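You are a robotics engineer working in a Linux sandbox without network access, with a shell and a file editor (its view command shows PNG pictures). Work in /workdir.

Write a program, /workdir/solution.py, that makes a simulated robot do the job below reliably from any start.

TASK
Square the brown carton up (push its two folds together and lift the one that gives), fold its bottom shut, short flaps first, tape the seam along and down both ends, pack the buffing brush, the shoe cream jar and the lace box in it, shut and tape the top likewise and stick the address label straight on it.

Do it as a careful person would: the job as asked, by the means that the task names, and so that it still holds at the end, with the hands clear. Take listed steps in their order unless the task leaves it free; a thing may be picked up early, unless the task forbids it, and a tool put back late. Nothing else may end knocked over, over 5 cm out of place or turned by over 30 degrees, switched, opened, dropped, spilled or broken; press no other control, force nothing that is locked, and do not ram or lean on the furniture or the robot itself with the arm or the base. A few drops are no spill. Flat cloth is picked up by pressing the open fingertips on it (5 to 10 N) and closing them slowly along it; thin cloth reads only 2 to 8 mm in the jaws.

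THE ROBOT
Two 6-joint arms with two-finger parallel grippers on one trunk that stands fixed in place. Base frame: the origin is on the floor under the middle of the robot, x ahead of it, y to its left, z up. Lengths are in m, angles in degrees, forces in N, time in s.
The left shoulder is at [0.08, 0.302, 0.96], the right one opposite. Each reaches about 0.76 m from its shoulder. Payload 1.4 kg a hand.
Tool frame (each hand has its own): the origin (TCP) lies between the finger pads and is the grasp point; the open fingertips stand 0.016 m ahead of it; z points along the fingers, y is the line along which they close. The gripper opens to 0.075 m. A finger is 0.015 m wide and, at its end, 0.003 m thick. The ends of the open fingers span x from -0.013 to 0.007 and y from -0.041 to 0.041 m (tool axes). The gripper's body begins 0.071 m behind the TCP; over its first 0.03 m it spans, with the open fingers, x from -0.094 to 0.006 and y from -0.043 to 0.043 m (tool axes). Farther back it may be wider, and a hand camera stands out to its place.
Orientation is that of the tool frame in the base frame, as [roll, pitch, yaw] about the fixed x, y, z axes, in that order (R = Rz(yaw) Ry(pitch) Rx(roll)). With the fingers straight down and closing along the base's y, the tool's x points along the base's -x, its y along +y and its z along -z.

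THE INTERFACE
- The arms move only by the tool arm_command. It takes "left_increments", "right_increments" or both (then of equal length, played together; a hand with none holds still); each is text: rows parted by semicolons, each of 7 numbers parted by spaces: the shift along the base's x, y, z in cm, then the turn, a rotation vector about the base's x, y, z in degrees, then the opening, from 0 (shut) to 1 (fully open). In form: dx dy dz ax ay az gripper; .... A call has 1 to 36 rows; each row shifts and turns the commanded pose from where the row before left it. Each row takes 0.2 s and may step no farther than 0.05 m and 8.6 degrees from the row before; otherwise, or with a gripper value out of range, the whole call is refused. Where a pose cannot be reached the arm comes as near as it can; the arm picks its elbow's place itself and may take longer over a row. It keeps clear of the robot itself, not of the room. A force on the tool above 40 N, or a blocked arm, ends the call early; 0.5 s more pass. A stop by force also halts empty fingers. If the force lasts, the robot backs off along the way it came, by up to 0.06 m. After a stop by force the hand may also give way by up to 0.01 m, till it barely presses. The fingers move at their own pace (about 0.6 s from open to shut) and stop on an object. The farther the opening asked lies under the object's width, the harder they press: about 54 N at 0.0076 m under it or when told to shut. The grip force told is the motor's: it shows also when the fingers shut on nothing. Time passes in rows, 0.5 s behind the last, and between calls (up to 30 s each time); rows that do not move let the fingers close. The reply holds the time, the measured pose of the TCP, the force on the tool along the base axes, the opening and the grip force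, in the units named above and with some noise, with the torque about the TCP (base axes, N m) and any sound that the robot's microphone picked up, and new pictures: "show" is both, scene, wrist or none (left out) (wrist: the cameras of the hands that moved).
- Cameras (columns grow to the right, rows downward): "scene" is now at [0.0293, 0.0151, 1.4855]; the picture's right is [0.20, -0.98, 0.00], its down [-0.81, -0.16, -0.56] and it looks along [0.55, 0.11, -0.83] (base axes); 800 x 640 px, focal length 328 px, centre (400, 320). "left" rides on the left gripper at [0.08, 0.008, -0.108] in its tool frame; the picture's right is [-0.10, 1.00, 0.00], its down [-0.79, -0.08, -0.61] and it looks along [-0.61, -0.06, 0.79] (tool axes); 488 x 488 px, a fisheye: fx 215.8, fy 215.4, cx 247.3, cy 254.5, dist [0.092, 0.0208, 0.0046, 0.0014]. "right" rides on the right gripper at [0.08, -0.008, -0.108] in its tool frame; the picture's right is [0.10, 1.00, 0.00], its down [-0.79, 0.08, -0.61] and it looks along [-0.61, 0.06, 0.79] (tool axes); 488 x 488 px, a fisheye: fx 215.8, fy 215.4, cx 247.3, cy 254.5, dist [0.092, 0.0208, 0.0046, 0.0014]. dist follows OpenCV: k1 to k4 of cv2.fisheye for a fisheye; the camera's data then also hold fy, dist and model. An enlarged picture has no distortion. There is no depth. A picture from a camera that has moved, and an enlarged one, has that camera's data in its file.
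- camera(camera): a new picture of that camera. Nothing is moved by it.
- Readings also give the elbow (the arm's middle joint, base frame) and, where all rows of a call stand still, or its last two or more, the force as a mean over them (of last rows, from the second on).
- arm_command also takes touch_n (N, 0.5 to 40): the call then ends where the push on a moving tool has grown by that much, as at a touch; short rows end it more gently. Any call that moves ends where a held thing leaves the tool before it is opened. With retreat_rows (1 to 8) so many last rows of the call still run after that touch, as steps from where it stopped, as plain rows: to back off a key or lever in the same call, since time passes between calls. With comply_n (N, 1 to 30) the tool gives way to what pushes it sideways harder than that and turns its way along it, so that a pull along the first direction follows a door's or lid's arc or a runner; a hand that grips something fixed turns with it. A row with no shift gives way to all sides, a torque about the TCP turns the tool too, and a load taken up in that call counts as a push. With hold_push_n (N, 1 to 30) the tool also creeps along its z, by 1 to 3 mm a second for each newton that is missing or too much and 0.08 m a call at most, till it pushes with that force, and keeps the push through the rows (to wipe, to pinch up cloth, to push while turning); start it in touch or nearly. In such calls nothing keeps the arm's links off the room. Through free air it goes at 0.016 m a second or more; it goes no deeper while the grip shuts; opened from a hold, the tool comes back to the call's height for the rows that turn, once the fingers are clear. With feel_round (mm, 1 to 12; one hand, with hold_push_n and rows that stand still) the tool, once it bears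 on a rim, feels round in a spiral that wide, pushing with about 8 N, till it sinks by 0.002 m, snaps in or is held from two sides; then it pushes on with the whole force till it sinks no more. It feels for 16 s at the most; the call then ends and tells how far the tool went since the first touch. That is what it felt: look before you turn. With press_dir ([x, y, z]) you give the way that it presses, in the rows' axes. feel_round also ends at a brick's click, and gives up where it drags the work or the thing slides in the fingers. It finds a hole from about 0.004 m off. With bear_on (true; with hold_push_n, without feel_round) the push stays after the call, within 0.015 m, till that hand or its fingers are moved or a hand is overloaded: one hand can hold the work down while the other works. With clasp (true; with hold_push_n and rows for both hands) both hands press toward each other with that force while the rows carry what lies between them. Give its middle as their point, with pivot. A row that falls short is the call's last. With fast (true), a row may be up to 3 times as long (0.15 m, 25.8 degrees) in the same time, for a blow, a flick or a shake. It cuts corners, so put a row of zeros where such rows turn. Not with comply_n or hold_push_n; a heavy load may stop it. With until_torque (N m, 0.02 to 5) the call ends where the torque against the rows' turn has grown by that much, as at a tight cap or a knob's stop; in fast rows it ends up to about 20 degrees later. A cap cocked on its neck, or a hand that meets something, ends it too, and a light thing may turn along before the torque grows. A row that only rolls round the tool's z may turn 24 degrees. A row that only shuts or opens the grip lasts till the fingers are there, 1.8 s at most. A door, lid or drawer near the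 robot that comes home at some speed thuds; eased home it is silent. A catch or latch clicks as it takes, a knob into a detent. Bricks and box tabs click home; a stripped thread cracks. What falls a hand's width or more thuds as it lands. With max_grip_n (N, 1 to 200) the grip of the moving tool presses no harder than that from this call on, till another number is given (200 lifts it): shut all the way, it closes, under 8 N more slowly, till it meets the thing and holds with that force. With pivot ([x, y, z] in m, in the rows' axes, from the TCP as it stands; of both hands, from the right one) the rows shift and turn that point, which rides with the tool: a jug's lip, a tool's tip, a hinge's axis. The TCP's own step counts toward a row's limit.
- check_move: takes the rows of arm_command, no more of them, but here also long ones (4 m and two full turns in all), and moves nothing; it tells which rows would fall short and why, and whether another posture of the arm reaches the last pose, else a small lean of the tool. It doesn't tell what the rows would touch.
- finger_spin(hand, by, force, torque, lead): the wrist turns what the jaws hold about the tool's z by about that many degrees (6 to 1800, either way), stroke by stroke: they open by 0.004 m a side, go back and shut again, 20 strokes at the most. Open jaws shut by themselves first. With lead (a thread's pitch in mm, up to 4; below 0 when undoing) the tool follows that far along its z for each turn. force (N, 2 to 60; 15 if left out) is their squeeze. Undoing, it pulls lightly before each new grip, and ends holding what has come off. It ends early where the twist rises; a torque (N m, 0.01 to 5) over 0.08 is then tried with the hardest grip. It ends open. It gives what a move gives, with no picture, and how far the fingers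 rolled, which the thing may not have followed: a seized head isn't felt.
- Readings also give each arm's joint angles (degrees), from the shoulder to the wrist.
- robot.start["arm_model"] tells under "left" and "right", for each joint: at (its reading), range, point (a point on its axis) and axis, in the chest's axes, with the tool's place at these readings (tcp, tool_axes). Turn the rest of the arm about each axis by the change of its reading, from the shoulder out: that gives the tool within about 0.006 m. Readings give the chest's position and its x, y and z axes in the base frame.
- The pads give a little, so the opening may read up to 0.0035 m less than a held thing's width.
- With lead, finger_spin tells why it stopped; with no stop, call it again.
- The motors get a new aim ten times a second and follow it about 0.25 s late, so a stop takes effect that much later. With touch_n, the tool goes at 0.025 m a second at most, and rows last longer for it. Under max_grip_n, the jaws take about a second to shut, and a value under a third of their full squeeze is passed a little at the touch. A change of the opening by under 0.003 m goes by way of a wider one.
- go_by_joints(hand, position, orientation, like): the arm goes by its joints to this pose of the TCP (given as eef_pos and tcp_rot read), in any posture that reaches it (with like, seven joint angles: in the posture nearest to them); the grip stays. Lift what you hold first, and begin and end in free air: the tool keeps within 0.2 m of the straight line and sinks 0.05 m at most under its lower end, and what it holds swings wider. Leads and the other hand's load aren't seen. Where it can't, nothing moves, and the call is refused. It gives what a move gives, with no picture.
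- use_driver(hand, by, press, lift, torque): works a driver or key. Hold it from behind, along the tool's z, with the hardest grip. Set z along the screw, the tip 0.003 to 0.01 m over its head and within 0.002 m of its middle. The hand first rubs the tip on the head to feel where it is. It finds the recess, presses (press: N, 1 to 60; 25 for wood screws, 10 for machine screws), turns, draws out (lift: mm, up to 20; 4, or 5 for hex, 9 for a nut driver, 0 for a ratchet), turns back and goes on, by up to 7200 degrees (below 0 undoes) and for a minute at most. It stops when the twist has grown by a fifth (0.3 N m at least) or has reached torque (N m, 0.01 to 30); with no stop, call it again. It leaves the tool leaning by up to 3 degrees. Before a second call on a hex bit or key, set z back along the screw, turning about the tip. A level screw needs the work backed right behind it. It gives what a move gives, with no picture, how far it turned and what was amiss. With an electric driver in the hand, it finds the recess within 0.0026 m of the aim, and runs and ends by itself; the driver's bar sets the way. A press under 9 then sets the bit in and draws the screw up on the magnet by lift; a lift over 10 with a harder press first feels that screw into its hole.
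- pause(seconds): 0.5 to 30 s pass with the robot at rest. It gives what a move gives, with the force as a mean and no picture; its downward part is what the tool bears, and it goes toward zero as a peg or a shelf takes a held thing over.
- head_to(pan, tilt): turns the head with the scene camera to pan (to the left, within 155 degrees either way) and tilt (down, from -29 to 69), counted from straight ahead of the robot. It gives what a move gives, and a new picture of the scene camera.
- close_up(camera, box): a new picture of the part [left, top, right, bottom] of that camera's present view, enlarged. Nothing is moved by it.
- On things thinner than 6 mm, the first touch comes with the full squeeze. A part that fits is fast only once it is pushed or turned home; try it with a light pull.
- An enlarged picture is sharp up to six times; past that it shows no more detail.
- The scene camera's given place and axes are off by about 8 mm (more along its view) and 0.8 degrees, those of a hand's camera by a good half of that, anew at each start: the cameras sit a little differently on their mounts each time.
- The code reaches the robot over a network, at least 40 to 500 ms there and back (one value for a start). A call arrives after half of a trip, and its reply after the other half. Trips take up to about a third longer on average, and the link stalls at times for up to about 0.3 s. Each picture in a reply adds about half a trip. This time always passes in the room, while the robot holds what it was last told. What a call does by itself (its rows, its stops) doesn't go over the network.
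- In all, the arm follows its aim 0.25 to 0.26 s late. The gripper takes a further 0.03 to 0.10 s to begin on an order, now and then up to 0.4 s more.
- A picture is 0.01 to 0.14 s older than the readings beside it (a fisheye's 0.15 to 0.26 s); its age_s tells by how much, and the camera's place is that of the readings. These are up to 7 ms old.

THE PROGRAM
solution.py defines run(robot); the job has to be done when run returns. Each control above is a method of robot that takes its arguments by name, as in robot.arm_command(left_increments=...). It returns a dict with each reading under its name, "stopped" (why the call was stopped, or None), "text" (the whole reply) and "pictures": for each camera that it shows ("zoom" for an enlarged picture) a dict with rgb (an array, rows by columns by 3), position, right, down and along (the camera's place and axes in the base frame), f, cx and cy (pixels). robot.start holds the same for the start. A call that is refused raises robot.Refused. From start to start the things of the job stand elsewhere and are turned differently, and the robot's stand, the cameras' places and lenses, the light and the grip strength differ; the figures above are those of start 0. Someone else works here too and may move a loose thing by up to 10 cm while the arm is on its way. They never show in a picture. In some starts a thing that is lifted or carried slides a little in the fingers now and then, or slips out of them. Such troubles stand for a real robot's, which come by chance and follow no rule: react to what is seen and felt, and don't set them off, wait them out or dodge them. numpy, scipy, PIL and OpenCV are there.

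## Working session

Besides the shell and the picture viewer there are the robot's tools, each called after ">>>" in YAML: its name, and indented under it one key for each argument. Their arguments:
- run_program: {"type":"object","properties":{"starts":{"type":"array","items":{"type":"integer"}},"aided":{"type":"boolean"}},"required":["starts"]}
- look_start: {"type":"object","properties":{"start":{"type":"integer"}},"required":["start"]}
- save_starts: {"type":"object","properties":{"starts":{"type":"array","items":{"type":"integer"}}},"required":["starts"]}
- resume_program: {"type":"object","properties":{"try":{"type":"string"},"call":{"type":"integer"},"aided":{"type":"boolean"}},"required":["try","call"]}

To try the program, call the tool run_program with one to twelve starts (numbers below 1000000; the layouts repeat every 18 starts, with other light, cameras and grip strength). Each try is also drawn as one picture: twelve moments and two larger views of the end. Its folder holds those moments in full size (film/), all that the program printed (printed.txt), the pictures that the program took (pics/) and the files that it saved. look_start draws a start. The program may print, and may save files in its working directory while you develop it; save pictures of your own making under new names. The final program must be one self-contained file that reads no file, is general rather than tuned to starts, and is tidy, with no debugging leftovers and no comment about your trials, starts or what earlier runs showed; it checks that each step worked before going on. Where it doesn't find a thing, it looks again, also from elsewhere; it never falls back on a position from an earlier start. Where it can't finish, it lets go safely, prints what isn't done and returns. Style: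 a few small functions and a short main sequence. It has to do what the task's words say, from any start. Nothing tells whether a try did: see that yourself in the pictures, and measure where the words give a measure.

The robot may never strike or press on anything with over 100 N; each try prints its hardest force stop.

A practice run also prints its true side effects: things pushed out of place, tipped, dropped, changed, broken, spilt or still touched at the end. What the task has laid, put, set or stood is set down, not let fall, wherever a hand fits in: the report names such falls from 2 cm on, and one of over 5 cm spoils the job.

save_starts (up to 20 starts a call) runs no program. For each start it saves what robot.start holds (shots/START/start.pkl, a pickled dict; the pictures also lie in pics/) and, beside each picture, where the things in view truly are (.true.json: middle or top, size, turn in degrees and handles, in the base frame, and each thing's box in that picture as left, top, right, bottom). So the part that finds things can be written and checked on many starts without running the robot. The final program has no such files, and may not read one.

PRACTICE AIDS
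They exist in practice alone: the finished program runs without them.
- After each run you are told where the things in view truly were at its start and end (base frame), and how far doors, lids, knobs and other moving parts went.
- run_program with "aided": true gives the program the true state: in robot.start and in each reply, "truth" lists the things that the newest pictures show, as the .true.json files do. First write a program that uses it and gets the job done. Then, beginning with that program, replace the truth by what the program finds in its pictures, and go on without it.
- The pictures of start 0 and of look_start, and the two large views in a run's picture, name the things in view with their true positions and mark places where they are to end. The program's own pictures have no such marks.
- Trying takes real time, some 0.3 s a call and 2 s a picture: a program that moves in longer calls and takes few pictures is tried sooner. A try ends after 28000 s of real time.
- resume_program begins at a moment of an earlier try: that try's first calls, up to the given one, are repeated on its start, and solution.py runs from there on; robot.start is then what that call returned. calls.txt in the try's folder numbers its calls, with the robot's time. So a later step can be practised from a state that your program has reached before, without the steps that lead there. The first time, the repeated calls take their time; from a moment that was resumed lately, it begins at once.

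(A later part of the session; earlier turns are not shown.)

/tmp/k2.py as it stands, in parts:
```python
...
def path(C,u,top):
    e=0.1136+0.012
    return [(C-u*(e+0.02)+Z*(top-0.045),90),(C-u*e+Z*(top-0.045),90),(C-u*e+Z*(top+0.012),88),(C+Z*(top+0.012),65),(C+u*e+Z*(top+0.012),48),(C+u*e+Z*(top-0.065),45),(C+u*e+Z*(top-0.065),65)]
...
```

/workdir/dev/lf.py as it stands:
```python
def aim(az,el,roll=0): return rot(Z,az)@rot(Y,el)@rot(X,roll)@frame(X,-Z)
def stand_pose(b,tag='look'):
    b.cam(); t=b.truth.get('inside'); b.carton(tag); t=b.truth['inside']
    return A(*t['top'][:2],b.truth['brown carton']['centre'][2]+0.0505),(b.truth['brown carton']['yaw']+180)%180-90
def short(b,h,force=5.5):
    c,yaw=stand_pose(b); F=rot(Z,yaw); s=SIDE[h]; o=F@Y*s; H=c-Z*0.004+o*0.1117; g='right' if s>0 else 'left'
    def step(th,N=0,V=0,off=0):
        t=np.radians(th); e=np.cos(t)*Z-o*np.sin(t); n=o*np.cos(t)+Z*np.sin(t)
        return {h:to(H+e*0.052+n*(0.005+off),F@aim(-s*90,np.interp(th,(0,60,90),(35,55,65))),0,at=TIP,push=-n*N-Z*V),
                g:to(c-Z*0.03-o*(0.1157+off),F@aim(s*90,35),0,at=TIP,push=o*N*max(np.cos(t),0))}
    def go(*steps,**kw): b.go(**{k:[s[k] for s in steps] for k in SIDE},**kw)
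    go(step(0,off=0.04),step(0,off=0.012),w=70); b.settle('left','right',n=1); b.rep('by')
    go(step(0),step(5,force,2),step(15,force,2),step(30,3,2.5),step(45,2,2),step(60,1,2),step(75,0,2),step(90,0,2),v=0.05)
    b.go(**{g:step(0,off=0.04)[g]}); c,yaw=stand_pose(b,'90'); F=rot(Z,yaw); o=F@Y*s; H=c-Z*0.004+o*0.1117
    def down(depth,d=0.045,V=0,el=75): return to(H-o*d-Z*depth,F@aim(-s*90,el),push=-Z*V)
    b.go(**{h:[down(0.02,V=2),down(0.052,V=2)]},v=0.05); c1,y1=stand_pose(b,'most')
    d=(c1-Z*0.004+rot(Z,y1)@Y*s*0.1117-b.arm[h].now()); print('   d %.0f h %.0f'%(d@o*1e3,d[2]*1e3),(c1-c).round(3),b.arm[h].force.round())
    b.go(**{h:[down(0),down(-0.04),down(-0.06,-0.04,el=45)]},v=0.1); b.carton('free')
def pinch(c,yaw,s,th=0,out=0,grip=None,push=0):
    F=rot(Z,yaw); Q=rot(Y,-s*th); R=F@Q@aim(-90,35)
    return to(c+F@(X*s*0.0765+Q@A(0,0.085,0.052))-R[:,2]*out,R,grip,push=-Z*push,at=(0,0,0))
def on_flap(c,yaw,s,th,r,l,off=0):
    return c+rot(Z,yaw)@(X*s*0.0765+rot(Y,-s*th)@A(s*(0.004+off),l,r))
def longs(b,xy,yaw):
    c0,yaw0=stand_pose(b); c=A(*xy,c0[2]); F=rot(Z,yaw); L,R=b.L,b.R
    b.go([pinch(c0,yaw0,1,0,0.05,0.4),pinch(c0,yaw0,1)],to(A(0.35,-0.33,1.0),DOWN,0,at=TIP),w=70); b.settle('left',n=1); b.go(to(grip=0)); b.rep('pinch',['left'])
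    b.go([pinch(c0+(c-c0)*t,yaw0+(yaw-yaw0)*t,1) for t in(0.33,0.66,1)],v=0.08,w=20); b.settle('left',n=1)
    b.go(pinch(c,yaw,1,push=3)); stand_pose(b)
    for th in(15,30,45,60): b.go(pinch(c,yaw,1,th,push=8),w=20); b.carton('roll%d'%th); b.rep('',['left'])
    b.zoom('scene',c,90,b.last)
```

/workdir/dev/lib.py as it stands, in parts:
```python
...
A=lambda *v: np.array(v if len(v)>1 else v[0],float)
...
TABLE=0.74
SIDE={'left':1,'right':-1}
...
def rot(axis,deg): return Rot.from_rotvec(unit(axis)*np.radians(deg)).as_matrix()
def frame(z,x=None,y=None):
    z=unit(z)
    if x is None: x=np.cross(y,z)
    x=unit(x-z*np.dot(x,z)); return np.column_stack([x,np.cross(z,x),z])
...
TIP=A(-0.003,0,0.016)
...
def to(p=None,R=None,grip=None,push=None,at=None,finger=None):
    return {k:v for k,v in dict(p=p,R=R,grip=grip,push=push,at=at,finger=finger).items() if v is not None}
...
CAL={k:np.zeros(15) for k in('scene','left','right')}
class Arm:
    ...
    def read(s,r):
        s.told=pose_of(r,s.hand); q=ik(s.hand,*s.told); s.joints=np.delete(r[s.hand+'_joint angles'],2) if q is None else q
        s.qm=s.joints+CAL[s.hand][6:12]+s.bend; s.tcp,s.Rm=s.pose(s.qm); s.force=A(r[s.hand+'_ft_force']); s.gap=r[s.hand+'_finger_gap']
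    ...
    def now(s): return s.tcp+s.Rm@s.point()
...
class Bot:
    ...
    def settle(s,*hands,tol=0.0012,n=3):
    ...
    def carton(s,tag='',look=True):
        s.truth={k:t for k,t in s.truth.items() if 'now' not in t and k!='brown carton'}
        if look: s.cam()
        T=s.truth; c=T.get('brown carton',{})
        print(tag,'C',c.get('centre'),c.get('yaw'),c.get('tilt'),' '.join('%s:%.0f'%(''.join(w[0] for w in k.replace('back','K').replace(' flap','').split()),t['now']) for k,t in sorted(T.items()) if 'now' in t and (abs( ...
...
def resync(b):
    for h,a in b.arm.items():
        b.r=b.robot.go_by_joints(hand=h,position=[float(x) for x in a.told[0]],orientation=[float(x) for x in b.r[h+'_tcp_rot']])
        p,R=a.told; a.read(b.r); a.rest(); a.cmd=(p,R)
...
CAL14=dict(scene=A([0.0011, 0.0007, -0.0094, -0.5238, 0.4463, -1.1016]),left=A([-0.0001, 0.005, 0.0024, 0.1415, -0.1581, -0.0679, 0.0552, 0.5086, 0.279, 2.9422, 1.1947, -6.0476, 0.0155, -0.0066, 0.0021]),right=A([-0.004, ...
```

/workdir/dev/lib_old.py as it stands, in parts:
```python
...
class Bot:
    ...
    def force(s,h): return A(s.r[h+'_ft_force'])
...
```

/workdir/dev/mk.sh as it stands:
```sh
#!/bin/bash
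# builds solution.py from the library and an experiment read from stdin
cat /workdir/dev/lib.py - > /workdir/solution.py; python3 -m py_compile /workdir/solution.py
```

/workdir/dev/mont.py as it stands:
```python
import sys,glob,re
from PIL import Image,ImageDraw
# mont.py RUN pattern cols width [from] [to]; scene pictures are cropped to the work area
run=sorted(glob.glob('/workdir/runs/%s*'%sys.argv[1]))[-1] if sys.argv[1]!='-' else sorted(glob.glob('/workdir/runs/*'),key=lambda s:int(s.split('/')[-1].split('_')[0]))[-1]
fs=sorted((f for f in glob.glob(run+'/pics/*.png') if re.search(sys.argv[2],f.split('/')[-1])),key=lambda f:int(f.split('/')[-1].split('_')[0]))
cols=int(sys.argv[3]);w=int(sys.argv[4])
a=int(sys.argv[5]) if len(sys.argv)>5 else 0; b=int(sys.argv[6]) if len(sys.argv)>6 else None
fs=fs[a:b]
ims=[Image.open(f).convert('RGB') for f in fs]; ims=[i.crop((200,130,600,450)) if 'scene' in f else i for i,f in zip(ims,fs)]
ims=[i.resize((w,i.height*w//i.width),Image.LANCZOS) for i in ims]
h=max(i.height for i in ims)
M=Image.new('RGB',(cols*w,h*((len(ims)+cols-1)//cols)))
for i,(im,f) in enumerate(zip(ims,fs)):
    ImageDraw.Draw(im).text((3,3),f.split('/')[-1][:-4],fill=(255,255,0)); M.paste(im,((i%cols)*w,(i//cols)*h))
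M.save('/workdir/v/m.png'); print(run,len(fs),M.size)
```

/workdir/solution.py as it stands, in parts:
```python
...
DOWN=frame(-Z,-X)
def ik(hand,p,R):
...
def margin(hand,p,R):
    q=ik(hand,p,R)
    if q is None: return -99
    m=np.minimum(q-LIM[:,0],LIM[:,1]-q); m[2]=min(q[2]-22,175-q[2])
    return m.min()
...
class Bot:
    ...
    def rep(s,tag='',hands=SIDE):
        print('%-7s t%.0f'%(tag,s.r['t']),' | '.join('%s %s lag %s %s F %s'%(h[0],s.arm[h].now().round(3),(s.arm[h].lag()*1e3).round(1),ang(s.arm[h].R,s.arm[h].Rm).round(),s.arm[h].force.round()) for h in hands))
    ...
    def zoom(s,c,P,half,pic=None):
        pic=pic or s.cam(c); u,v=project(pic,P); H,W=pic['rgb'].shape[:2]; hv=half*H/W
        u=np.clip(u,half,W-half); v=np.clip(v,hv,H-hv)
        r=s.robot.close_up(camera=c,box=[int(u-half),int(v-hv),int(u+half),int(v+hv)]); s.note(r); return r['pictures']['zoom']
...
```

```bash
cd /workdir; python3 - <<'E'
s=open('dev/lf.py').read()
a=s.index("    b.go(**{g:step(0,off=0.04)[g]})"); e=s.index("def pinch")
s=s[:a]+'''    b.go(**{h:[step(105,0,2)[h]]},v=0.05); b.carton('most')
    b.go(**{h:[step(t)[h] for t in(90,70,50)]+[step(30,off=0.03)[h]],g:step(0,off=0.04)[g]},v=0.12); b.carton('free')
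def deep(b,h,s,el=64):
    c,yaw=stand_pose(b); F=rot(Z,yaw); o=F@Y*s; H=c-Z*0.004+o*0.1117
    def down(depth,d=0.045,V=0,N=0): return to(H-o*d-Z*depth,F@aim(s*85,el),0,at=TIP,push=-Z*V+o*N)
    b.go(**{h:[down(-0.1,0.13),down(-0.075,0.06),down(-0.05,0.055)]},w=70); b.settle(h,n=1)
    b.go(**{h:[down(0,0.054,1.5),down(0.025,0.049,2),down(0.04,0.042,2,0.5),down(0.048,0.037,2.5,1)]},v=0.05); c1,y1=stand_pose(b,'most')
    d=(c1-Z*0.004+rot(Z,y1)@Y*s*0.1117-b.arm[h].now()); print('   d %.0f h %.0f'%(d@o*1e3,d[2]*1e3),(c1-c).round(3),b.arm[h].force.round())
    b.go(**{h:[down(0.025,0.05),down(0,0.055),down(-0.05,0.055),down(-0.11,0.13),to(A(0.33,0.3*SIDE[h],1.02),aim(-50*SIDE[h],50))]},v=0.15,w=60); b.carton('free')
'''+s[e:]
open('dev/lf.py','w').write(s)
E
(cat dev/lf.py; cat <<'E'
def run(robot):
    CAL.update(CAL14); b=Bot(robot); resync(b)
    short(b,'left'); short(b,'right'); b.go(to(A(0.33,0.3,1.0),aim(-50,50))); deep(b,'right',1); deep(b,'left',-1); longs(b,(0.43,-0.06),27)
E
) | dev/mk.sh
```

```text
(no output)
```

>>> resume_program:
  try: "032_start14"
  call: 74
  aided: true

```text
start 14: the program ran to its end; ended at 205 s after 58 calls; force stops 0; side effects: care carton back bottom is still touched; picture: runs/045_start14/film.png
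truly, at the start (base frame, m): buffing brush middle [0.392, 0.166, 0.757], turned -3.0 degrees; brown carton inside top [0.372, -0.023, 0.818], turned -85.0 degrees; shoe cream jar middle [0.402, -0.534, 0.76], turned -166.0 degrees; lace box middle [0.396, 0.291, 0.752], turned 132.0 degrees; address label middle [0.518, 0.237, 0.815], turned -98.0 degrees; brown carton back bottom flap middle [0.341, -0.176, 0.751], turned to 0.0 degrees (shut 90.0, open 0.0); brown carton front bottom flap middle [0.328, -0.027, 0.742], turned to 0.0 degrees (shut 90.0, open 0.0); brown carton left bottom flap middle [0.329, 0.009, 0.748], turned to 0.0 degrees (shut 90.0, open 0.0); brown carton back wall middle [0.429, -0.169, 0.751], turned to 178.0 degrees (shut 90.0, open 0.0); brown carton left wall middle [0.413, 0.016, 0.748], turned to 2.0 degrees (shut 90.0, open 0.0); brown carton back top flap middle [0.518, -0.161, 0.751], turned to 0.0 degrees (shut 90.0, open 0.0); brown carton front top flap middle [0.505, -0.012, 0.742], turned to 0.0 degrees (shut 90.0, open 0.0); brown carton left top flap middle [0.498, 0.023, 0.748], turned to 0.0 degrees (shut 90.0, open 0.0); label feeder middle [0.543, 0.233, 0.777], turned -98.0 degrees; red tape gun middle [0.556, -0.381, 0.769], turned 8.0 degrees; leaflet middle [0.736, -0.05, 0.873], turned -89.0 degrees
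truly, at the end (base frame, m): brown carton middle [0.341, -0.138, 0.858], turned -59.0 degrees; buffing brush middle [0.359, 0.426, 0.757], turned -6.0 degrees; brown carton inside top [0.4, -0.102, 0.913], turned -59.0 degrees; shoe cream jar middle [0.401, -0.534, 0.76], turned -166.0 degrees; lace box middle [0.396, 0.291, 0.752], turned 132.0 degrees; address label middle [0.516, 0.245, 0.815], turned -102.0 degrees; brown carton left bottom flap middle [0.361, -0.038, 0.921], turned to 78.4 degrees (shut 90.0, open 0.0); brown carton back bottom flap middle [0.452, -0.069, 0.966], turned to 13.7 degrees (shut 90.0, open 0.0); brown carton left wall middle [0.35, -0.003, 0.867], turned to 90.1 degrees (shut 90.0, open 0.0); brown carton back wall middle [0.472, -0.06, 0.881], turned to 89.8 degrees (shut 90.0, open 0.0); brown carton front bottom flap middle [0.329, -0.143, 0.946], turned to 0.2 degrees (shut 90.0, open 0.0); brown carton right bottom flap middle [0.436, -0.166, 0.926], turned to 76.7 degrees (shut 90.0, open 0.0); brown carton left top flap middle [0.354, 0.014, 0.785], turned to -21.8 degrees (shut 90.0, open 0.0); brown carton back top flap middle [0.485, -0.054, 0.793], turned to -1.4 degrees (shut 90.0, open 0.0); brown carton right wall middle [0.463, -0.195, 0.872], turned to 90.1 degrees (shut 90.0, open 0.0); brown carton front top flap middle [0.366, -0.126, 0.775], turned to 23.1 degrees (shut 90.0, open 0.0)
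truly, parts that move: brown carton back bottom flap turns from 90 (shut) to 0 (open) degrees: 0 at the start, 0 to 13.7 on the way, 13.7 at the end; brown carton front bottom flap turns from 90 (shut) to 0 (open) degrees: 0 at the start, 0 to 0.2 on the way, 0.2 at the end; brown carton left bottom flap turns from 90 (shut) to 0 (open) degrees: 0 at the start, -0.1 to 139.3 on the way, 78.4 at the end; brown carton back wall turns from 90 (shut) to 0 (open) degrees: 178 at the start, 87.2 to 178 on the way, 89.8 at the end; brown carton left wall turns from 90 (shut) to 0 (open) degrees: 2 at the start, 2 to 92.8 on the way, 90.1 at the end; brown carton back top flap turns from 90 (shut) to 0 (open) degrees: 0 at the start, -1.4 to 1.1 on the way, -1.4 at the end; brown carton front top flap turns from 90 (shut) to 0 (open) degrees: 0 at the start, 0 to 23.1 on the way, 23.1 at the end; brown carton left top flap turns from 90 (shut) to 0 (open) degrees: 0 at the start, -21.8 to 0.9 on the way, -21.8 at the end
look C [0.336, -0.038, 0.866] -95.0 90 Kw:87 ft:1 lw:93 rw:93
by      t130 l [0.423 0.083 0.964] lag [ 1.6 -0.1  0.8] [-0. -0.  0.] F [-3. -1. -2.] | r [ 0.401 -0.172  0.886] lag [ 1.3 -0.2  0.4] [ 0. -1.  0.] F [-1.  0. -2.]
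most C [0.336, -0.035, 0.866] -95.0 90 Kw:90 lb:104 lw:90 rw:90
free C [0.336, -0.036, 0.866] -95.0 90 Kt:1 Kw:91 lb:54 lw:89 rw:89
look C [0.336, -0.036, 0.866] -95.0 90 Kt:1 Kw:91 lb:54 lw:89 rw:89
by      t143 l [0.422 0.083 0.886] lag [0.9 1.6 0.7] [-0. -0.  0.] F [-5.  0. -0.] | r [ 0.399 -0.17   0.963] lag [ 2.  -1.3  1.9] [ 0. -1.  0.] F [-4. -0. -2.]
most C [0.335, -0.034, 0.866] -95.0 90 Kt:1 Kw:92 lb:54 lw:88 rb:106 rw:88
free C [0.335, -0.029, 0.866] -95.0 90 Kw:92 lb:54 lw:88 rb:55 rw:88
look C [0.335, -0.029, 0.866] -95.0 90 Kt:1 Kw:92 lb:54 lw:88 rb:55 rw:88
most C [0.338, -0.01, 0.866] -96.0 90 Kw:93 lb:139 lw:87 rb:66 rw:87
   d 53 h 48 [0.002 0.019 0.   ] [-6. -6.  3.]
free C [0.337, -0.006, 0.866] -96.0 90 Kw:93 lb:76 lw:87 rb:55 rw:87
look C [0.337, -0.006, 0.866] -96.0 90 Kw:93 lb:76 lw:87 rb:55 rw:87
most C [0.334, -0.02, 0.866] -95.0 90 Kw:93 lb:76 lw:87 rb:135 rw:87
   d 50 h 49 [-0.003 -0.013  0.   ] [ 2. -1.  4.]
free C [0.334, -0.022, 0.866] -95.0 90 Kw:93 lb:76 lw:87 rb:74 rw:87
look C [0.334, -0.022, 0.866] -95.0 90 Kw:93 lb:76 lw:87 rb:74 rw:87
pinch   t190 l [0.494 0.049 0.967] lag [ 1.  -0.3  2. ] [-0. -0. -0.] F [-4. -1. -0.]
look C [0.358, -0.092, 0.867] -63.0 90 Kw:93 lb:76 lw:87 rb:74 rw:87
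roll15 C [0.353, -0.099, 0.867] -63.0 90 Kb:11 Kt:-1 Kw:90 ft:5 lb:76 lw:90 rb:74 rw:90
        t197 l [0.444 0.045 0.968] lag [ 3.8 -0.8 -1.1] [ 1. -2. -1.] F [ 4.  0. 11.]
roll30 C [0.324, -0.113, 0.866] -66.0 87 Kb:12 Kt:-1 Kw:90 ft:18 lb:76 lt:-3 lw:90 rb:75 rw:90
        t200 l [0.418 0.026 0.971] lag [18.5 12.3 -9.2] [ 7. -7.  1.] F [-0.  3. 20.]
roll45 C [0.327, -0.121, 0.861] -65.0 85 Kb:12 Kt:-1 Kw:90 ft:18 lb:77 lt:-6 lw:90 rb:76 rw:90
        t202 l [0.419 0.015 0.968] lag [  8.2  18.9 -14.3] [ 8. -4.  2.] F [-2.  7. 21.]
roll60 C [0.341, -0.138, 0.858] -59.0 81 Kb:13 Kt:-1 Kw:90 ft:23 lb:78 lt:-22 lw:90 rb:76 rw:90
        t204 l [0.413 0.005 0.97 ] lag [  6.9  25.1 -27.8] [12. -1.  3.] F [-5.  4. 22.]
```

```bash
cd /workdir; grep -n camera runs/045_start14/calls.txt | sed -n 20,60p | tr '\n' ';'; (cat dev/lf.py; cat <<'E'
def run(robot):
    CAL.update(CAL14); b=Bot(robot); resync(b)
    b.go(to(A(0.33,0.3,1.0),aim(-50,50),0,at=TIP),to(A(0.33,-0.3,1.0),aim(50,50),0,at=TIP)); h='right'; s=1
    for dwell in(0,30,90):
        c,yaw=stand_pose(b); F=rot(Z,yaw); o=F@Y*s; H=c-Z*0.004+o*0.1117
        def down(depth,d=0.045,V=0,N=0): return to(H-o*d-Z*depth,F@aim(s*85,64),0,at=TIP,push=-Z*V+o*N)
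        b.go(**{h:[down(-0.075,0.06),down(-0.05,0.055)]},w=70); b.settle(h,n=1)
        b.go(**{h:[down(0,0.054,1.5),down(0.015,0.052,2)]},v=0.05); b.carton('most')
        for _ in range(dwell//30): robot.pause(seconds=30)
        b.carton('held'); b.go(**{h:[down(0,0.055),down(-0.05,0.055),down(-0.08,0.06)]},v=0.15); b.carton('free'); robot.pause(seconds=10); b.carton('later')
    # clearances that the robot allows between the hands
    c,yaw=stand_pose(b)
E
) | dev/mk.sh
```

```text
78:78 123.5 s camera;83:83 135.9 s camera;85:85 138.9 s camera;86:86 139.4 s camera;87:87 140.0 s camera;92:92 148.6 s camera;94:94 151.6 s camera;96:96 154.3 s camera;97:97 154.9 s camera;101:101 162.1 s camera;102:102 162.6 s camera;104:104 167.4 s camera;105:105 168.0 s camera;106:106 168.6 s camera;110:110 176.9 s camera;111:111 177.4 s camera;113:113 182.8 s camera;114:114 183.4 s camera;115:115 183.9 s camera;122:122 195.0 s camera;123:123 195.5 s camera;125:125 197.8 s camera;127:127 200.0 s camera;129:129 202.2 s camera;131:131 204.5 s camera;
```

>>> resume_program:
  try: "045_start14"
  call: 96
  aided: true

```text
start 14: the program ran to its end; ended at 346 s after 41 calls; force stops 0; side effects: none; picture: runs/046_start14/film.png
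truly, at the start (base frame, m): buffing brush middle [0.392, 0.166, 0.757], turned -3.0 degrees; brown carton inside top [0.372, -0.023, 0.818], turned -85.0 degrees; shoe cream jar middle [0.402, -0.534, 0.76], turned -166.0 degrees; lace box middle [0.396, 0.291, 0.752], turned 132.0 degrees; address label middle [0.518, 0.237, 0.815], turned -98.0 degrees; brown carton back bottom flap middle [0.341, -0.176, 0.751], turned to 0.0 degrees (shut 90.0, open 0.0); brown carton front bottom flap middle [0.328, -0.027, 0.742], turned to 0.0 degrees (shut 90.0, open 0.0); brown carton left bottom flap middle [0.329, 0.009, 0.748], turned to 0.0 degrees (shut 90.0, open 0.0); brown carton back wall middle [0.429, -0.169, 0.751], turned to 178.0 degrees (shut 90.0, open 0.0); brown carton left wall middle [0.413, 0.016, 0.748], turned to 2.0 degrees (shut 90.0, open 0.0); brown carton back top flap middle [0.518, -0.161, 0.751], turned to 0.0 degrees (shut 90.0, open 0.0); brown carton front top flap middle [0.505, -0.012, 0.742], turned to 0.0 degrees (shut 90.0, open 0.0); brown carton left top flap middle [0.498, 0.023, 0.748], turned to 0.0 degrees (shut 90.0, open 0.0); label feeder middle [0.543, 0.233, 0.777], turned -98.0 degrees; red tape gun middle [0.556, -0.381, 0.769], turned 8.0 degrees; leaflet middle [0.736, -0.05, 0.873], turned -89.0 degrees
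truly, at the end (base frame, m): brown carton middle [0.334, -0.025, 0.866], turned -95.0 degrees; buffing brush middle [0.359, 0.426, 0.757], turned -6.0 degrees; brown carton inside top [0.41, -0.032, 0.911], turned -95.0 degrees; shoe cream jar middle [0.401, -0.534, 0.76], turned -166.0 degrees; lace box middle [0.396, 0.291, 0.752], turned 132.0 degrees; address label middle [0.516, 0.245, 0.815], turned -102.0 degrees; brown carton left bottom flap middle [0.415, 0.041, 0.926], turned to 70.6 degrees (shut 90.0, open 0.0); brown carton front bottom flap middle [0.334, -0.025, 0.955], turned to 0.2 degrees (shut 90.0, open 0.0); brown carton back bottom flap middle [0.486, -0.044, 0.955], turned to 0.0 degrees (shut 90.0, open 0.0); brown carton right bottom flap middle [0.404, -0.115, 0.935], turned to 54.5 degrees (shut 90.0, open 0.0); brown carton left wall middle [0.419, 0.077, 0.866], turned to 87.5 degrees (shut 90.0, open 0.0); brown carton back wall middle [0.486, -0.044, 0.866], turned to 92.5 degrees (shut 90.0, open 0.0); brown carton right wall middle [0.401, -0.146, 0.866], turned to 87.5 degrees (shut 90.0, open 0.0); brown carton left top flap middle [0.419, 0.076, 0.782], turned to 0.8 degrees (shut 90.0, open 0.0); brown carton front top flap middle [0.334, -0.025, 0.778], turned to 0.8 degrees (shut 90.0, open 0.0); brown carton back top flap middle [0.486, -0.044, 0.778], turned to 0.7 degrees (shut 90.0, open 0.0)
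truly, parts that move: brown carton back bottom flap turns from 90 (shut) to 0 (open) degrees: 0 at the start, 0 to 0 on the way, 0 at the end; brown carton front bottom flap turns from 90 (shut) to 0 (open) degrees: 0 at the start, 0 to 0.2 on the way, 0.2 at the end; brown carton left bottom flap turns from 90 (shut) to 0 (open) degrees: 0 at the start, -0.1 to 117.7 on the way, 70.6 at the end; brown carton back wall turns from 90 (shut) to 0 (open) degrees: 178 at the start, 87.2 to 178 on the way, 92.5 at the end; brown carton left wall turns from 90 (shut) to 0 (open) degrees: 2 at the start, 2 to 92.8 on the way, 87.5 at the end; brown carton back top flap turns from 90 (shut) to 0 (open) degrees: 0 at the start, 0 to 1.1 on the way, 0.7 at the end; brown carton front top flap turns from 90 (shut) to 0 (open) degrees: 0 at the start, 0 to 1.4 on the way, 0.8 at the end; brown carton left top flap turns from 90 (shut) to 0 (open) degrees: 0 at the start, 0 to 0.9 on the way, 0.8 at the end
look C [0.335, -0.029, 0.866] -95.0 90 Kw:92 lb:54 lw:88 rb:55 rw:88
most C [0.335, -0.029, 0.866] -95.0 90 Kt:1 Kw:92 lb:116 lw:88 rb:55 rw:88
held C [0.335, -0.029, 0.866] -95.0 90 Kt:1 Kw:92 lb:116 lw:88 rb:55 rw:88
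free C [0.335, -0.028, 0.866] -95.0 90 Kw:93 lb:63 lw:87 rb:55 rw:87
later C [0.335, -0.028, 0.866] -95.0 90 Kw:93 lb:63 lw:87 rb:55 rw:87
look C [0.335, -0.028, 0.866] -95.0 90 Kw:93 lb:63 lw:87 rb:55 rw:87
most C [0.335, -0.028, 0.866] -95.0 90 Kw:92 lb:116 lw:88 rb:55 rw:88
held C [0.335, -0.028, 0.866] -95.0 90 Kw:92 lb:118 lw:88 rb:55 rw:88
free C [0.334, -0.027, 0.866] -95.0 90 Kw:93 lb:71 lw:87 rb:55 rw:87
later C [0.334, -0.027, 0.866] -95.0 90 Kw:93 lb:71 lw:87 rb:55 rw:87
look C [0.334, -0.027, 0.866] -95.0 90 Kw:93 lb:71 lw:87 rb:55 rw:87
most C [0.334, -0.027, 0.866] -95.0 90 Kw:93 lb:113 lw:87 rb:55 rw:87
held C [0.334, -0.027, 0.866] -95.0 90 Kw:93 lb:116 lw:87 rb:54 rw:87
free C [0.334, -0.025, 0.866] -95.0 90 Kw:92 lb:71 lw:88 rb:54 rw:88
later C [0.334, -0.025, 0.866] -95.0 90 Kw:92 lb:71 lw:88 rb:54 rw:88
look C [0.334, -0.025, 0.866] -95.0 90 Kw:92 lb:71 lw:88 rb:54 rw:88
```

```bash
cd /workdir; python3 - <<'E'
s=open('dev/lf.py').read()
a=s.index("    b.go(**{h:[down(0,0.054,1.5)"); e=s.index("    d=(c1-Z")
s=s[:a]+'''    b.go(**{h:[down(0,0.054,1.5),down(0.025,0.049,2),down(0.042,0.044,2)]},v=0.04); b.robot.pause(seconds=25); c1,y1=stand_pose(b,'most')
'''+s[e:]
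s=s[:s.index('def longs')]+'''def longs(b,xy,yaw):
    c0,yaw0=stand_pose(b); c=A(*xy,c0[2]); F=rot(Z,yaw); L,R=b.L,b.R
    b.go([pinch(c0,yaw0,1,0,0.05,0.4),pinch(c0,yaw0,1)],to(A(0.35,-0.33,1.0),aim(70,55),0,at=TIP),w=70); b.settle('left',n=1); b.go(to(grip=0)); b.rep('pinch',['left'])
    b.go([pinch(c0+(c-c0)*t,yaw0+(yaw-yaw0)*t,1) for t in(0.33,0.66,1)],v=0.08,w=20); b.settle('left',n=1)
    b.go(pinch(c,yaw,1,push=3)); stand_pose(b)
    def keep(up,N=0,back=0): return to(c+F@A(-0.012,-0.062-back,up),F@aim(82,52),0,at=TIP,push=-Z*N)
    b.go(right=[keep(0.07,0,0.08),keep(0.05,0,0.005)],w=70); b.settle('right',n=1); b.go(right=keep(-0.002,2),v=0.06); b.carton('keep'); b.rep()
    for th in(15,30,42): b.go(pinch(c,yaw,1,th,push=7),w=20); b.carton('roll%d'%th); b.rep()
    b.go(right=[keep(0.03,0,0.02),keep(0.06,0,0.09)],v=0.1); b.go(pinch(c,yaw,1,60,push=6),w=20); b.carton('roll60'); b.rep()
    def press(th,N=0,off=0,back=0): return to(on_flap(c,yaw,1,th,0.042,-0.07-back,off),F@aim(75,48),0,at=TIP,push=-Z*N)
    b.go(right=[press(55,0,0.02,0.07),press(55,0,0.015)],w=70); b.settle('right',n=1); b.go(right=press(60,3),v=0.05); b.carton('press'); b.rep()
    b.go(pinch(c,yaw,1,60,0,0.15)); b.go(pinch(c,yaw,1,60,0.05),v=0.08); b.carton('let go')
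    b.go(right=[press(75,6),press(90,12)],v=0.05); b.carton('far'); b.rep()
    b.go([pinch(c,yaw,1,30,0.07,0.5),pinch(c,yaw,-1,0,0.06),pinch(c,yaw,-1)],w=70); b.settle('left',n=1); b.go(to(grip=0))
    for th in(15,35,55): b.go(pinch(c,yaw,-1,th,push=4),w=20); b.carton('roll%d'%th); b.rep()
    b.go([pinch(c,yaw,-1,th) for th in(40,28)],w=30); b.go(to(grip=0.4)); b.go(pinch(c,yaw,-1,28,0.07),v=0.1); b.carton('let go')
    T=F@aim(-90,45); f=-1 if T[:,1]@F@X>0 else 1
    def hook(th,N=0,off=0,l=0.085): return to(on_flap(c,yaw,-1,th,0.054,l,off),T,0.6,at=TIP,finger=f,push=-Z*N)
    b.go([hook(20,0,0.015,0.15),hook(20,0,0.015)],w=70); b.settle('left',n=1); b.rep('by')
    b.go([hook(30,1),hook(45,3),hook(60,5),hook(75,6),hook(90,8),hook(90,14)],v=0.05); b.carton('held'); b.rep()
    b.go(right=[press(90),press(90,0,0.08),to(A(0.35,-0.33,1.0),DOWN,1,at=(0,0,0))],w=70); b.carton('alone'); b.rep(); b.zoom('scene',c,90,b.last)
'''
open('dev/lf.py','w').write(s)
E
(cat dev/lf.py; cat <<'E'
def run(robot):
    CAL.update(CAL14); b=Bot(robot); resync(b)
    b.go(to(A(0.33,0.3,1.0),aim(-50,50),0,at=TIP),to(A(0.33,-0.3,1.0),aim(50,50),0,at=TIP)); deep(b,'right',1); longs(b,(0.43,-0.06),27)
E
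) | dev/mk.sh; python3 - <<'E'
import sys; sys.path.insert(0,'/workdir')
from solution import *
c=A(0.43,-0.06,0.9165); yaw=27; F=rot(Z,yaw)
for nm,p,R in [('keep',c+F@A(-0.012,-0.062,0),F@aim(82,52)),('keep up',c+F@A(-0.012,-0.142,0.07),F@aim(82,52)),('keep up2',c+F@A(-0.012,-0.067,0.05),F@aim(82,52)),('press',on_flap(c,yaw,1,55,0.042,-0.14,0.02),F@aim(75,48)),('press',on_flap(c,yaw,1,55,0.042,-0.07,0.02),F@aim(75,48))]:
    print(nm,margin('right',p-R@TIP,R),ik('right',p-R@TIP,R))
E
```

```text
keep 10.50485951906768 [ 14.0843  37.1007  69.2343  77.4951  52.1645 -96.2288]
keep up -99 None
keep up2 -2.306904955677382 [ 13.431   38.5215  55.5074  90.3069  52.211  -97.0537]
press -99 None
press -99 None
```

```bash
cd /workdir; cat dev/geo.py | head -40; cat > dev/hand.py <<'E'
exec(open('/workdir/dev/lib.py').read())
def aim(az,el,roll=0): return rot(Z,az)@rot(Y,el)@rot(X,roll)@frame(X,-Z)
def hand_points(g=0,fingers=(1,-1),skip=0.03):
    P=[]
    for z in np.linspace(0.016-skip,-0.055,6):
        u=(0.016-z)/0.071; t=0.003+0.027*u; xb=-0.013-0.075*(0.55*u+0.45*u*u)
        for f in fingers:
            for x in np.linspace(xb,0.007,5):
                for y in(g/2,g/2+t/2,g/2+t): P.append((x,f*y,z,0))
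    for x in np.linspace(-0.094,0.006,7):
        for y in np.linspace(-0.043,0.043,7):
            for z in(-0.071,-0.086,-0.101): P.append((x,y,z,0))
    for z in np.linspace(-0.11,-0.17,5): P.append((-0.044,0,z,0.034))
    P.append((-0.044,0,-0.1663,0.05)); P.append((0.08,0,-0.108,0.02))
    for t in np.linspace(0,1,8): P.append((*(A(-0.015,0,-0.15)*(1-t)+t*A(0.08,0,-0.108)),0.006))
    return np.array(P)
def panels(c,yaw,left=0,right=0,far=0,near=0,height=0.105):
    """boxes (centre, R, half) of a standing carton whose long hinge line centre is c"""
    F=rot(Z,yaw); out=[]
    for s,th in((1,far),(-1,near)):
        Q=rot(Y,-s*th); out.append((c+F@(X*s*0.0765+Q@Z*0.038),F@Q,A(0.002,0.111,0.038))); out.append((c+F@A(s*0.0765,0,-0.088),F,A(0.002,0.113,0.088)))
    for s,th in((1,left),(-1,right)):
        Q=rot(X,s*th); out.append((c+F@(A(0,s*0.1117,-0.004)+Q@Z*0.038),F@Q,A(0.073,0.002,0.038))); out.append((c+F@A(0,s*0.1117,-0.09),F,A(0.078,0.002,0.086)))
    return out
def clear(P,tcp,R,boxes):
    W=tcp+P[:,:3]@R.T; best=(W[:,2]-P[:,3]).min()-TABLE
    for c,Q,h in boxes:
        d=abs((W-c)@Q)-h; best=min(best,(np.linalg.norm(np.maximum(d,0),axis=1)+np.minimum(d.max(1),0)-P[:,3]).min())
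    return best*1e3
def search(h,yaw,cases,g=0,azs=range(-180,180,10),els=range(20,91,5),rolls=range(-90,91,15),top=4,at=TIP,skip=0.03):
    P=hand_points(g,skip=skip); out=[]; F=rot(Z,yaw)
    for az in azs:
        for el in els:
            for roll in rolls:
                R=F@aim(az,el,roll); m=min(margin(h,p-R@at,R) for p,_ in cases)
                if m<5: continue
                cl=min(clear(P,p-R@at,R,bx) for p,bx in cases); out.append((round(min(m,cl),1),round(m),round(cl),az,el,roll))
    out.sort(reverse=True); return out[:top]
E
cat > /tmp/s.py <<'E'
exec(open('/workdir/dev/hand.py').read())
def on_flap(c,yaw,s,th,r,l,off=0): return c+rot(Z,yaw)@(X*s*0.0765+rot(Y,-s*th)@A(s*(0.004+off),l,r))
for xy,yaw in(((0.43,-0.06),27),((0.41,-0.06),27),((0.41,-0.05),15),((0.41,-0.04),0)):
    c=A(*xy,0.9165); F=rot(Z,yaw); print(xy,yaw)
    for x in(-0.03,-0.012):
        print(' keep',x,search('right',yaw,[(c+F@A(x,-0.062,0),panels(c,yaw,80,90,42,0)),(c+F@A(x,-0.066,0.05),panels(c,yaw,80,55,0,0)),(c+F@A(x,-0.12,0.05),panels(c,yaw,80,55,42,0))],azs=range(0,121,10)))
    print(' press',search('right',yaw,[(on_flap(c,yaw,1,55,0.042,-0.085,0.015),panels(c,yaw,80,75,55,0)),(on_flap(c,yaw,1,90,0.042,-0.085),panels(c,yaw,90,90,90,0))],azs=range(0,121,10)))
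E
python3 /tmp/s.py
```

```text
import sys; sys.path.insert(0,'/workdir/dev')
from lib import *
def hand_points(grip,skip=0.012):
    P=[]
    for d in np.arange(skip,0.088,0.009):
        for s in(1,-1):
            for x in np.linspace(-0.013-0.68*d,0.007-0.15*d,4):
                for y in (0,min(0.003+0.42*d,0.028)*(1-0.6*abs(x+0.003+0.42*d)/(0.01+0.27*d))): P.append((x,s*(0.0375*grip+y),0.016-d))
    P+=[(x,y,z) for x in np.linspace(-0.094,0.006,6) for y in np.linspace(-0.043,0.043,5) for z in(-0.071,-0.101)]
    P+=[(-0.044+r*np.cos(t),r*np.sin(t),z) for t in np.arange(8)*np.pi/4 for z,r in((-0.12,0.03),(-0.145,0.035),(-0.17,0.045),(-0.2,0.04))]
    return np.array(P)
def dist(P,c,R,half):
    d=abs((P-c)@R)-half; return (np.linalg.norm(np.maximum(d,0),axis=1)+np.minimum(d.max(1),0)).min()
def sphere_dirs(step=12,lo=10):
    for el in np.arange(lo,91,step):
        for az in np.arange(-180,180,step/max(np.cos(np.radians(el)),0.15)):
            yield el,az
def tool(az,el,roll): return rot(Z,az)@rot(Y,el)@rot(X,roll)@frame(X,-Z)
(0.43, -0.06) 27
 keep -0.03 [(np.float64(14.5), 20, 14, 0, 75, 0), (np.float64(12.3), 17, 12, 20, 75, 15), (np.float64(11.5), 16, 11, 40, 70, 45), (np.float64(10.7), 19, 11, 10, 75, 15)]
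 keep -0.012 [(np.float64(12.6), 34, 13, 0, 65, 0), (np.float64(11.6), 32, 12, 10, 65, 15), (np.float64(10.4), 33, 10, 10, 65, 0), (np.float64(9.8), 29, 10, 20, 65, 30)]
 press [(np.float64(22.4), 28, 22, 0, 70, 90), (np.float64(22.4), 28, 22, 0, 70, -90), (np.float64(22.4), 23, 22, 30, 70, -60), (np.float64(21.6), 26, 22, 10, 70, 90)]
(0.41, -0.06) 27
 keep -0.03 [(np.float64(14.5), 22, 14, 0, 75, 0), (np.float64(12.3), 19, 12, 20, 75, 15), (np.float64(11.5), 18, 11, 40, 70, 45), (np.float64(10.7), 21, 11, 10, 75, 15)]
 keep -0.012 [(np.float64(12.6), 36, 13, 0, 65, 0), (np.float64(11.6), 34, 12, 10, 65, 15), (np.float64(11.1), 11, 14, 0, 85, -90), (np.float64(10.9), 12, 11, 50, 80, -45)]
 press [(np.float64(22.8), 23, 25, 0, 75, -90), (np.float64(22.6), 23, 23, 20, 70, -75), (np.float64(22.4), 31, 22, 0, 70, 90), (np.float64(22.4), 29, 22, 0, 70, -90)]
(0.41, -0.05) 15
 keep -0.03 [(np.float64(14.5), 23, 14, 0, 75, 0), (np.float64(12.3), 23, 12, 20, 75, 15), (np.float64(11.5), 26, 11, 40, 70, 45), (np.float64(10.7), 24, 11, 10, 75, 15)]
 keep -0.012 [(np.float64(13.0), 13, 13, 60, 80, -30), (np.float64(12.8), 13, 14, 0, 85, 90), (np.float64(12.6), 36, 13, 0, 65, 0), (np.float64(12.1), 12, 13, 80, 65, -15)]
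 press [(np.float64(24.5), 24, 25, 0, 75, 90), (np.float64(24.0), 28, 24, 40, 70, -60), (np.float64(24.0), 24, 24, 10, 75, 90), (np.float64(23.3), 23, 26, 20, 75, -75)]
(0.41, -0.04) 0
 keep -0.03 [(np.float64(14.5), 21, 14, 0, 75, 0), (np.float64(12.3), 24, 12, 20, 75, 15), (np.float64(11.5), 31, 11, 40, 70, 45), (np.float64(11.5), 12, 12, 100, 65, 30)]
 keep -0.012 [(np.float64(13.9), 15, 14, 70, 80, -30), (np.float64(13.9), 14, 14, 70, 80, -15), (np.float64(13.0), 16, 13, 60, 80, -30), (np.float64(12.7), 24, 13, 80, 65, -15)]
 press [(np.float64(24.7), 26, 25, 60, 70, -30), (np.float64(24.6), 25, 25, 50, 70, 15), (np.float64(24.4), 24, 26, 20, 75, -75), (np.float64(24.3), 27, 24, 60, 70, -45)]
```

```bash
cd /workdir; python3 - <<'E'
s=open('dev/lf.py').read()
s=s.replace("to(c+F@A(-0.012,-0.062-back,up),F@aim(82,52)","to(c+F@A(-0.022,-0.062-back,up),F@aim(0,68)").replace("keep(0.07,0,0.08),keep(0.05,0,0.005)","keep(0.06,0,0.12),keep(0.055,0,0.012)")
s=s.replace("keep(0.03,0,0.02),keep(0.06,0,0.09)","keep(0.025,0,0.025),keep(0.04,0,0.13)").replace("-0.07-back,off),F@aim(75,48)","-0.085-back,off),F@aim(25,68,-65)").replace("aim(70,55),0,at=TIP","aim(20,60),0,at=TIP")
open('dev/lf.py','w').write(s)
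E
(cat dev/lf.py; cat <<'E'
def run(robot):
    CAL.update(CAL14); b=Bot(robot); resync(b)
    b.go(to(A(0.33,0.3,1.0),aim(-50,50),0,at=TIP),to(A(0.33,-0.3,1.0),aim(50,50),0,at=TIP)); deep(b,'right',1); longs(b,(0.42,-0.06),27)
E
) | dev/mk.sh
```

```text
(no output)
```

>>> resume_program:
  try: "045_start14"
  call: 96
  aided: true

```text
start 14: the program ran to its end; ended at 274 s after 65 calls; force stops 0; side effects: care carton left bottom is still touched; picture: runs/047_start14/film.png
truly, at the start (base frame, m): buffing brush middle [0.392, 0.166, 0.757], turned -3.0 degrees; brown carton inside top [0.372, -0.023, 0.818], turned -85.0 degrees; shoe cream jar middle [0.402, -0.534, 0.76], turned -166.0 degrees; lace box middle [0.396, 0.291, 0.752], turned 132.0 degrees; address label middle [0.518, 0.237, 0.815], turned -98.0 degrees; brown carton back bottom flap middle [0.341, -0.176, 0.751], turned to 0.0 degrees (shut 90.0, open 0.0); brown carton front bottom flap middle [0.328, -0.027, 0.742], turned to 0.0 degrees (shut 90.0, open 0.0); brown carton left bottom flap middle [0.329, 0.009, 0.748], turned to 0.0 degrees (shut 90.0, open 0.0); brown carton back wall middle [0.429, -0.169, 0.751], turned to 178.0 degrees (shut 90.0, open 0.0); brown carton left wall middle [0.413, 0.016, 0.748], turned to 2.0 degrees (shut 90.0, open 0.0); brown carton back top flap middle [0.518, -0.161, 0.751], turned to 0.0 degrees (shut 90.0, open 0.0); brown carton front top flap middle [0.505, -0.012, 0.742], turned to 0.0 degrees (shut 90.0, open 0.0); brown carton left top flap middle [0.498, 0.023, 0.748], turned to 0.0 degrees (shut 90.0, open 0.0); label feeder middle [0.543, 0.233, 0.777], turned -98.0 degrees; red tape gun middle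 [0.556, -0.381, 0.769], turned 8.0 degrees; leaflet middle [0.736, -0.05, 0.873], turned -89.0 degrees
truly, at the end (base frame, m): brown carton middle [0.299, 0.005, 0.867], turned -67.0 degrees; buffing brush middle [0.359, 0.426, 0.757], turned -6.0 degrees; brown carton inside top [0.369, 0.035, 0.912], turned -67.0 degrees; shoe cream jar middle [0.401, -0.534, 0.76], turned -166.0 degrees; lace box middle [0.396, 0.291, 0.752], turned 132.0 degrees; address label middle [0.516, 0.245, 0.815], turned -102.0 degrees; brown carton left bottom flap middle [0.336, 0.114, 0.889], turned to 128.6 degrees (shut 90.0, open 0.0); brown carton left wall middle [0.324, 0.141, 0.866], turned to 92.6 degrees (shut 90.0, open 0.0); brown carton back wall middle [0.437, 0.072, 0.868], turned to 87.4 degrees (shut 90.0, open 0.0); brown carton left top flap middle [0.325, 0.14, 0.781], turned to 0.8 degrees (shut 90.0, open 0.0); brown carton front bottom flap middle [0.297, 0.005, 0.955], turned to -1.4 degrees (shut 90.0, open 0.0); brown carton front top flap middle [0.3, 0.004, 0.778], turned to 0.1 degrees (shut 90.0, open 0.0); brown carton back bottom flap middle [0.419, 0.065, 0.952], turned to 28.3 degrees (shut 90.0, open 0.0); brown carton right bottom flap middle [0.395, -0.03, 0.922], turned to 79.4 degrees (shut 90.0, open 0.0); brown carton back top flap middle [0.438, 0.071, 0.779], turned to 1.0 degrees (shut 90.0, open 0.0); brown carton right wall middle [0.413, -0.064, 0.869], turned to 92.6 degrees (shut 90.0, open 0.0)
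truly, parts that move: brown carton back bottom flap turns from 90 (shut) to 0 (open) degrees: 0 at the start, 0 to 57.8 on the way, 28.3 at the end; brown carton front bottom flap turns from 90 (shut) to 0 (open) degrees: 0 at the start, -14 to 0.2 on the way, -1.4 at the end; brown carton left bottom flap turns from 90 (shut) to 0 (open) degrees: 0 at the start, 0 to 139.3 on the way, 128.6 at the end; brown carton back wall turns from 90 (shut) to 0 (open) degrees: 178 at the start, 87.4 to 178 on the way, 87.4 at the end; brown carton left wall turns from 90 (shut) to 0 (open) degrees: 2 at the start, 2 to 92.6 on the way, 92.6 at the end; brown carton back top flap turns from 90 (shut) to 0 (open) degrees: 0 at the start, -3.3 to 1.1 on the way, 1 at the end; brown carton front top flap turns from 90 (shut) to 0 (open) degrees: 0 at the start, -1.3 to 4.1 on the way, 0.1 at the end; brown carton left top flap turns from 90 (shut) to 0 (open) degrees: 0 at the start, 0 to 0.9 on the way, 0.8 at the end
25 -0.125  0.915] lag [ 3.5  0.2 -0.7] [0. 0. 0.] F [ 0. -0.  4.]
roll60 C [0.348, -0.094, 0.867] -63.0 90 Kb:58 Kw:92 fb:-14 lb:86 lw:88 rb:89 rw:88
        t228 l [0.41  0.031 0.946] lag [-0.1 -1.5 -3.8] [ 2. -1. -1.] F [ 0.  2. 12.] | r [ 0.486 -0.242  0.958] lag [ 1.6  1.1 -1. ] [0. 0. 0.] F [-5.  0. -1.]
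press C [0.346, -0.095, 0.867] -63.0 90 Kb:58 Kw:92 fb:-14 ft:4 lb:87 lw:88 rb:89 rw:88
        t235 l [0.408 0.03  0.946] lag [ 1.1  0.1 -3.4] [ 2. -1. -0.] F [ 0.  1. 11.] | r [ 0.498 -0.116  0.943] lag [-2.1 -0.2 -2.4] [-0.  1.  0.] F [2. 1. 2.]
   >> t238 ['stopped in row 3 (left hand): the held thing left the tool; the commanded pose is now the measured one']
let go C [0.322, -0.098, 0.866] -63.0 89 Kb:47 Kw:91 fb:-2 ft:2 lb:86 lw:89 rb:87 rw:89
far C [0.315, -0.098, 0.866] -65.0 90 Kb:48 Kt:-2 Kw:90 fb:-2 ft:2 lb:87 lw:90 rb:87 rw:90
        t240 l [0.393 0.036 0.947] lag [0.1 0.7 3.1] [-0. -0.  0.] F [-3.  2.  0.] | r [ 0.497 -0.116  0.923] lag [-8.  -4.1 -2.8] [-1.  2. -0.] F [ 5.  2. 10.]
roll15 C [0.302, -0.098, 0.866] -68.0 90 Kb:39 Kt:-3 Kw:90 ft:2 lb:86 lw:90 rb:85 rw:90
        t249 l [ 0.316 -0.004  0.943] lag [ 9.5 -9.2 23.7] [-4. -3. -0.] F [-2.  1. -1.] | r [ 0.487 -0.121  0.916] lag [2.  0.5 4.8] [ 0. -0. -0.] F [3. 2. 9.]
roll35 C [0.302, -0.098, 0.867] -68.0 90 Kb:39 Kt:-3 Kw:90 ft:2 lb:86 lw:90 rb:85 rw:90
        t251 l [ 0.333 -0.002  0.942] lag [ 7.1 -3.6 16.7] [-3. -3.  0.] F [-7.  2. -0.] | r [ 0.487 -0.121  0.916] lag [1.9 0.6 4.9] [ 0. -0. -0.] F [2. 1. 9.]
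roll55 C [0.311, -0.085, 0.866] -75.0 90 Kb:44 Kw:89 lb:87 lw:91 rb:86 rw:91
        t254 l [ 0.346 -0.001  0.956] lag [ 5.3  1.2 -9.2] [2. 0. 2.] F [-6.  2.  6.] | r [ 0.491 -0.127  0.916] lag [-1.5  7.3  4.7] [2. 0. 1.] F [2. 0. 8.]
let go C [0.309, -0.085, 0.866] -75.0 90 Kb:42 Kt:-2 Kw:89 ft:2 lb:87 lw:91 rb:85 rw:91
by      t263 l [ 0.315 -0.021  0.973] lag [-1.1  1.9  0.7] [ 0. -0.  0.] F [ 1. -1.  0.] | r [ 0.489 -0.128  0.915] lag [0.2 7.5 5.8] [ 2. -0.  1.] F [ 3. -2.  9.]
held C [0.314, -0.079, 0.866] -79.0 90 Kb:43 Kw:88 fb:-1 ft:-1 lb:93 lw:92 rb:84 rw:92
        t266 l [0.347 0.009 0.92 ] lag [14.1 -3.5  0.3] [-2. -2.  1.] F [-6.  2. 21.] | r [ 0.492 -0.128  0.914] lag [-2.6  7.5  6.6] [1. 0. 1.] F [ 4. -1.  6.]
alone C [0.299, 0.004, 0.867] -67.0 89 Kb:28 Kw:87 fb:-1 lb:128 lw:93 rb:79 rw:93
        t273 l [0.325 0.042 0.863] lag [ 36.8 -36.3  57.8] [-11.  -9.   0.] F [ 0. -1.  2.] | r [ 0.35  -0.328  0.999] lag [-0.4 -1.8  0.6] [-0. -0. -0.] F [4. 1. 2.]
```

```bash
cd /workdir; head -22 runs/047_start14/printed.txt; python3 dev/mont.py 047 scene 4 400 8 16
```

```text
look C [0.335, -0.029, 0.866] -95.0 90 Kw:92 lb:54 lw:88 rb:55 rw:88
most C [0.335, -0.029, 0.866] -95.0 90 Kt:1 Kw:92 lb:139 lw:88 rb:62 rw:88
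   d 47 h 42 [0. 0. 0.] [ 1. -1.  5.]
free C [0.334, -0.019, 0.866] -95.0 90 Kw:93 lb:92 lw:87 rb:55 rw:87
look C [0.334, -0.019, 0.866] -95.0 90 Kw:93 lb:92 lw:87 rb:55 rw:87
pinch   t205 l [0.493 0.052 0.968] lag [0.6 0.9 0.1] [0. 0. 0.] F [-3.  0.  0.]
look C [0.351, -0.093, 0.867] -63.0 90 Kw:93 lb:84 lw:87 rb:55 rw:87
keep C [0.351, -0.093, 0.867] -63.0 90 Kw:92 lb:84 lw:88 rb:94 rw:88
        t216 l [0.451 0.05  0.969] lag [-1.6  0.5 -0.4] [-0.  0. -0.] F [ 5. -1.  5.] | r [ 0.426 -0.126  0.917] lag [ 2.7  0.3 -2.3] [-0.  0.  0.] F [1. 1. 4.]
roll15 C [0.351, -0.093, 0.866] -62.0 90 Kb:14 Kw:92 ft:1 lb:84 lw:88 rb:96 rw:88
        t218 l [0.441 0.045 0.969] lag [-3.8 -0.2 -1.8] [ 1.  0. -1.] F [ 4. -1.  7.] | r [ 0.426 -0.125  0.915] lag [ 2.8  0.1 -0.9] [0. 0. 0.] F [-0.  0.  3.]
roll30 C [0.351, -0.093, 0.867] -62.0 90 Kb:30 Kw:92 ft:2 lb:84 lw:88 rb:96 rw:88
        t221 l [0.429 0.039 0.964] lag [-2.9 -0.8 -2.8] [ 1.  0. -1.] F [ 4. -3.  8.] | r [ 0.425 -0.125  0.915] lag [ 3.1 -0.2 -0.7] [-0.  0.  0.] F [-0. -0.  4.]
roll42 C [0.351, -0.093, 0.867] -62.0 90 Kb:42 Kw:92 ft:1 lb:84 lw:88 rb:97 rw:88
        t223 l [0.421 0.035 0.957] lag [-2.4 -0.8 -2. ] [ 1.  1. -1.] F [ 2. -0. 10.] | r [ 0.425 -0.125  0.915] lag [ 3.5  0.2 -0.7] [0. 0. 0.] F [ 0. -0.  4.]
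roll60 C [0.348, -0.094, 0.867] -63.0 90 Kb:58 Kw:92 fb:-14 lb:86 lw:88 rb:89 rw:88
        t228 l [0.41  0.031 0.946] lag [-0.1 -1.5 -3.8] [ 2. -1. -1.] F [ 0.  2. 12.] | r [ 0.486 -0.242  0.958] lag [ 1.6  1.1 -1. ] [0. 0. 0.] F [-5.  0. -1.]
press C [0.346, -0.095, 0.867] -63.0 90 Kb:58 Kw:92 fb:-14 ft:4 lb:87 lw:88 rb:89 rw:88
        t235 l [0.408 0.03  0.946] lag [ 1.1  0.1 -3.4] [ 2. -1. -0.] F [ 0.  1. 11.] | r [ 0.498 -0.116  0.943] lag [-2.1 -0.2 -2.4] [-0.  1.  0.] F [2. 1. 2.]
   >> t238 ['stopped in row 3 (left hand): the held thing left the tool; the commanded pose is now the measured one']
let go C [0.322, -0.098, 0.866] -63.0 89 Kb:47 Kw:91 fb:-2 ft:2 lb:86 lw:89 rb:87 rw:89
far C [0.315, -0.098, 0.866] -65.0 90 Kb:48 Kt:-2 Kw:90 fb:-2 ft:2 lb:87 lw:90 rb:87 rw:90
/workdir/runs/047_start14 8 (1600, 640)
```

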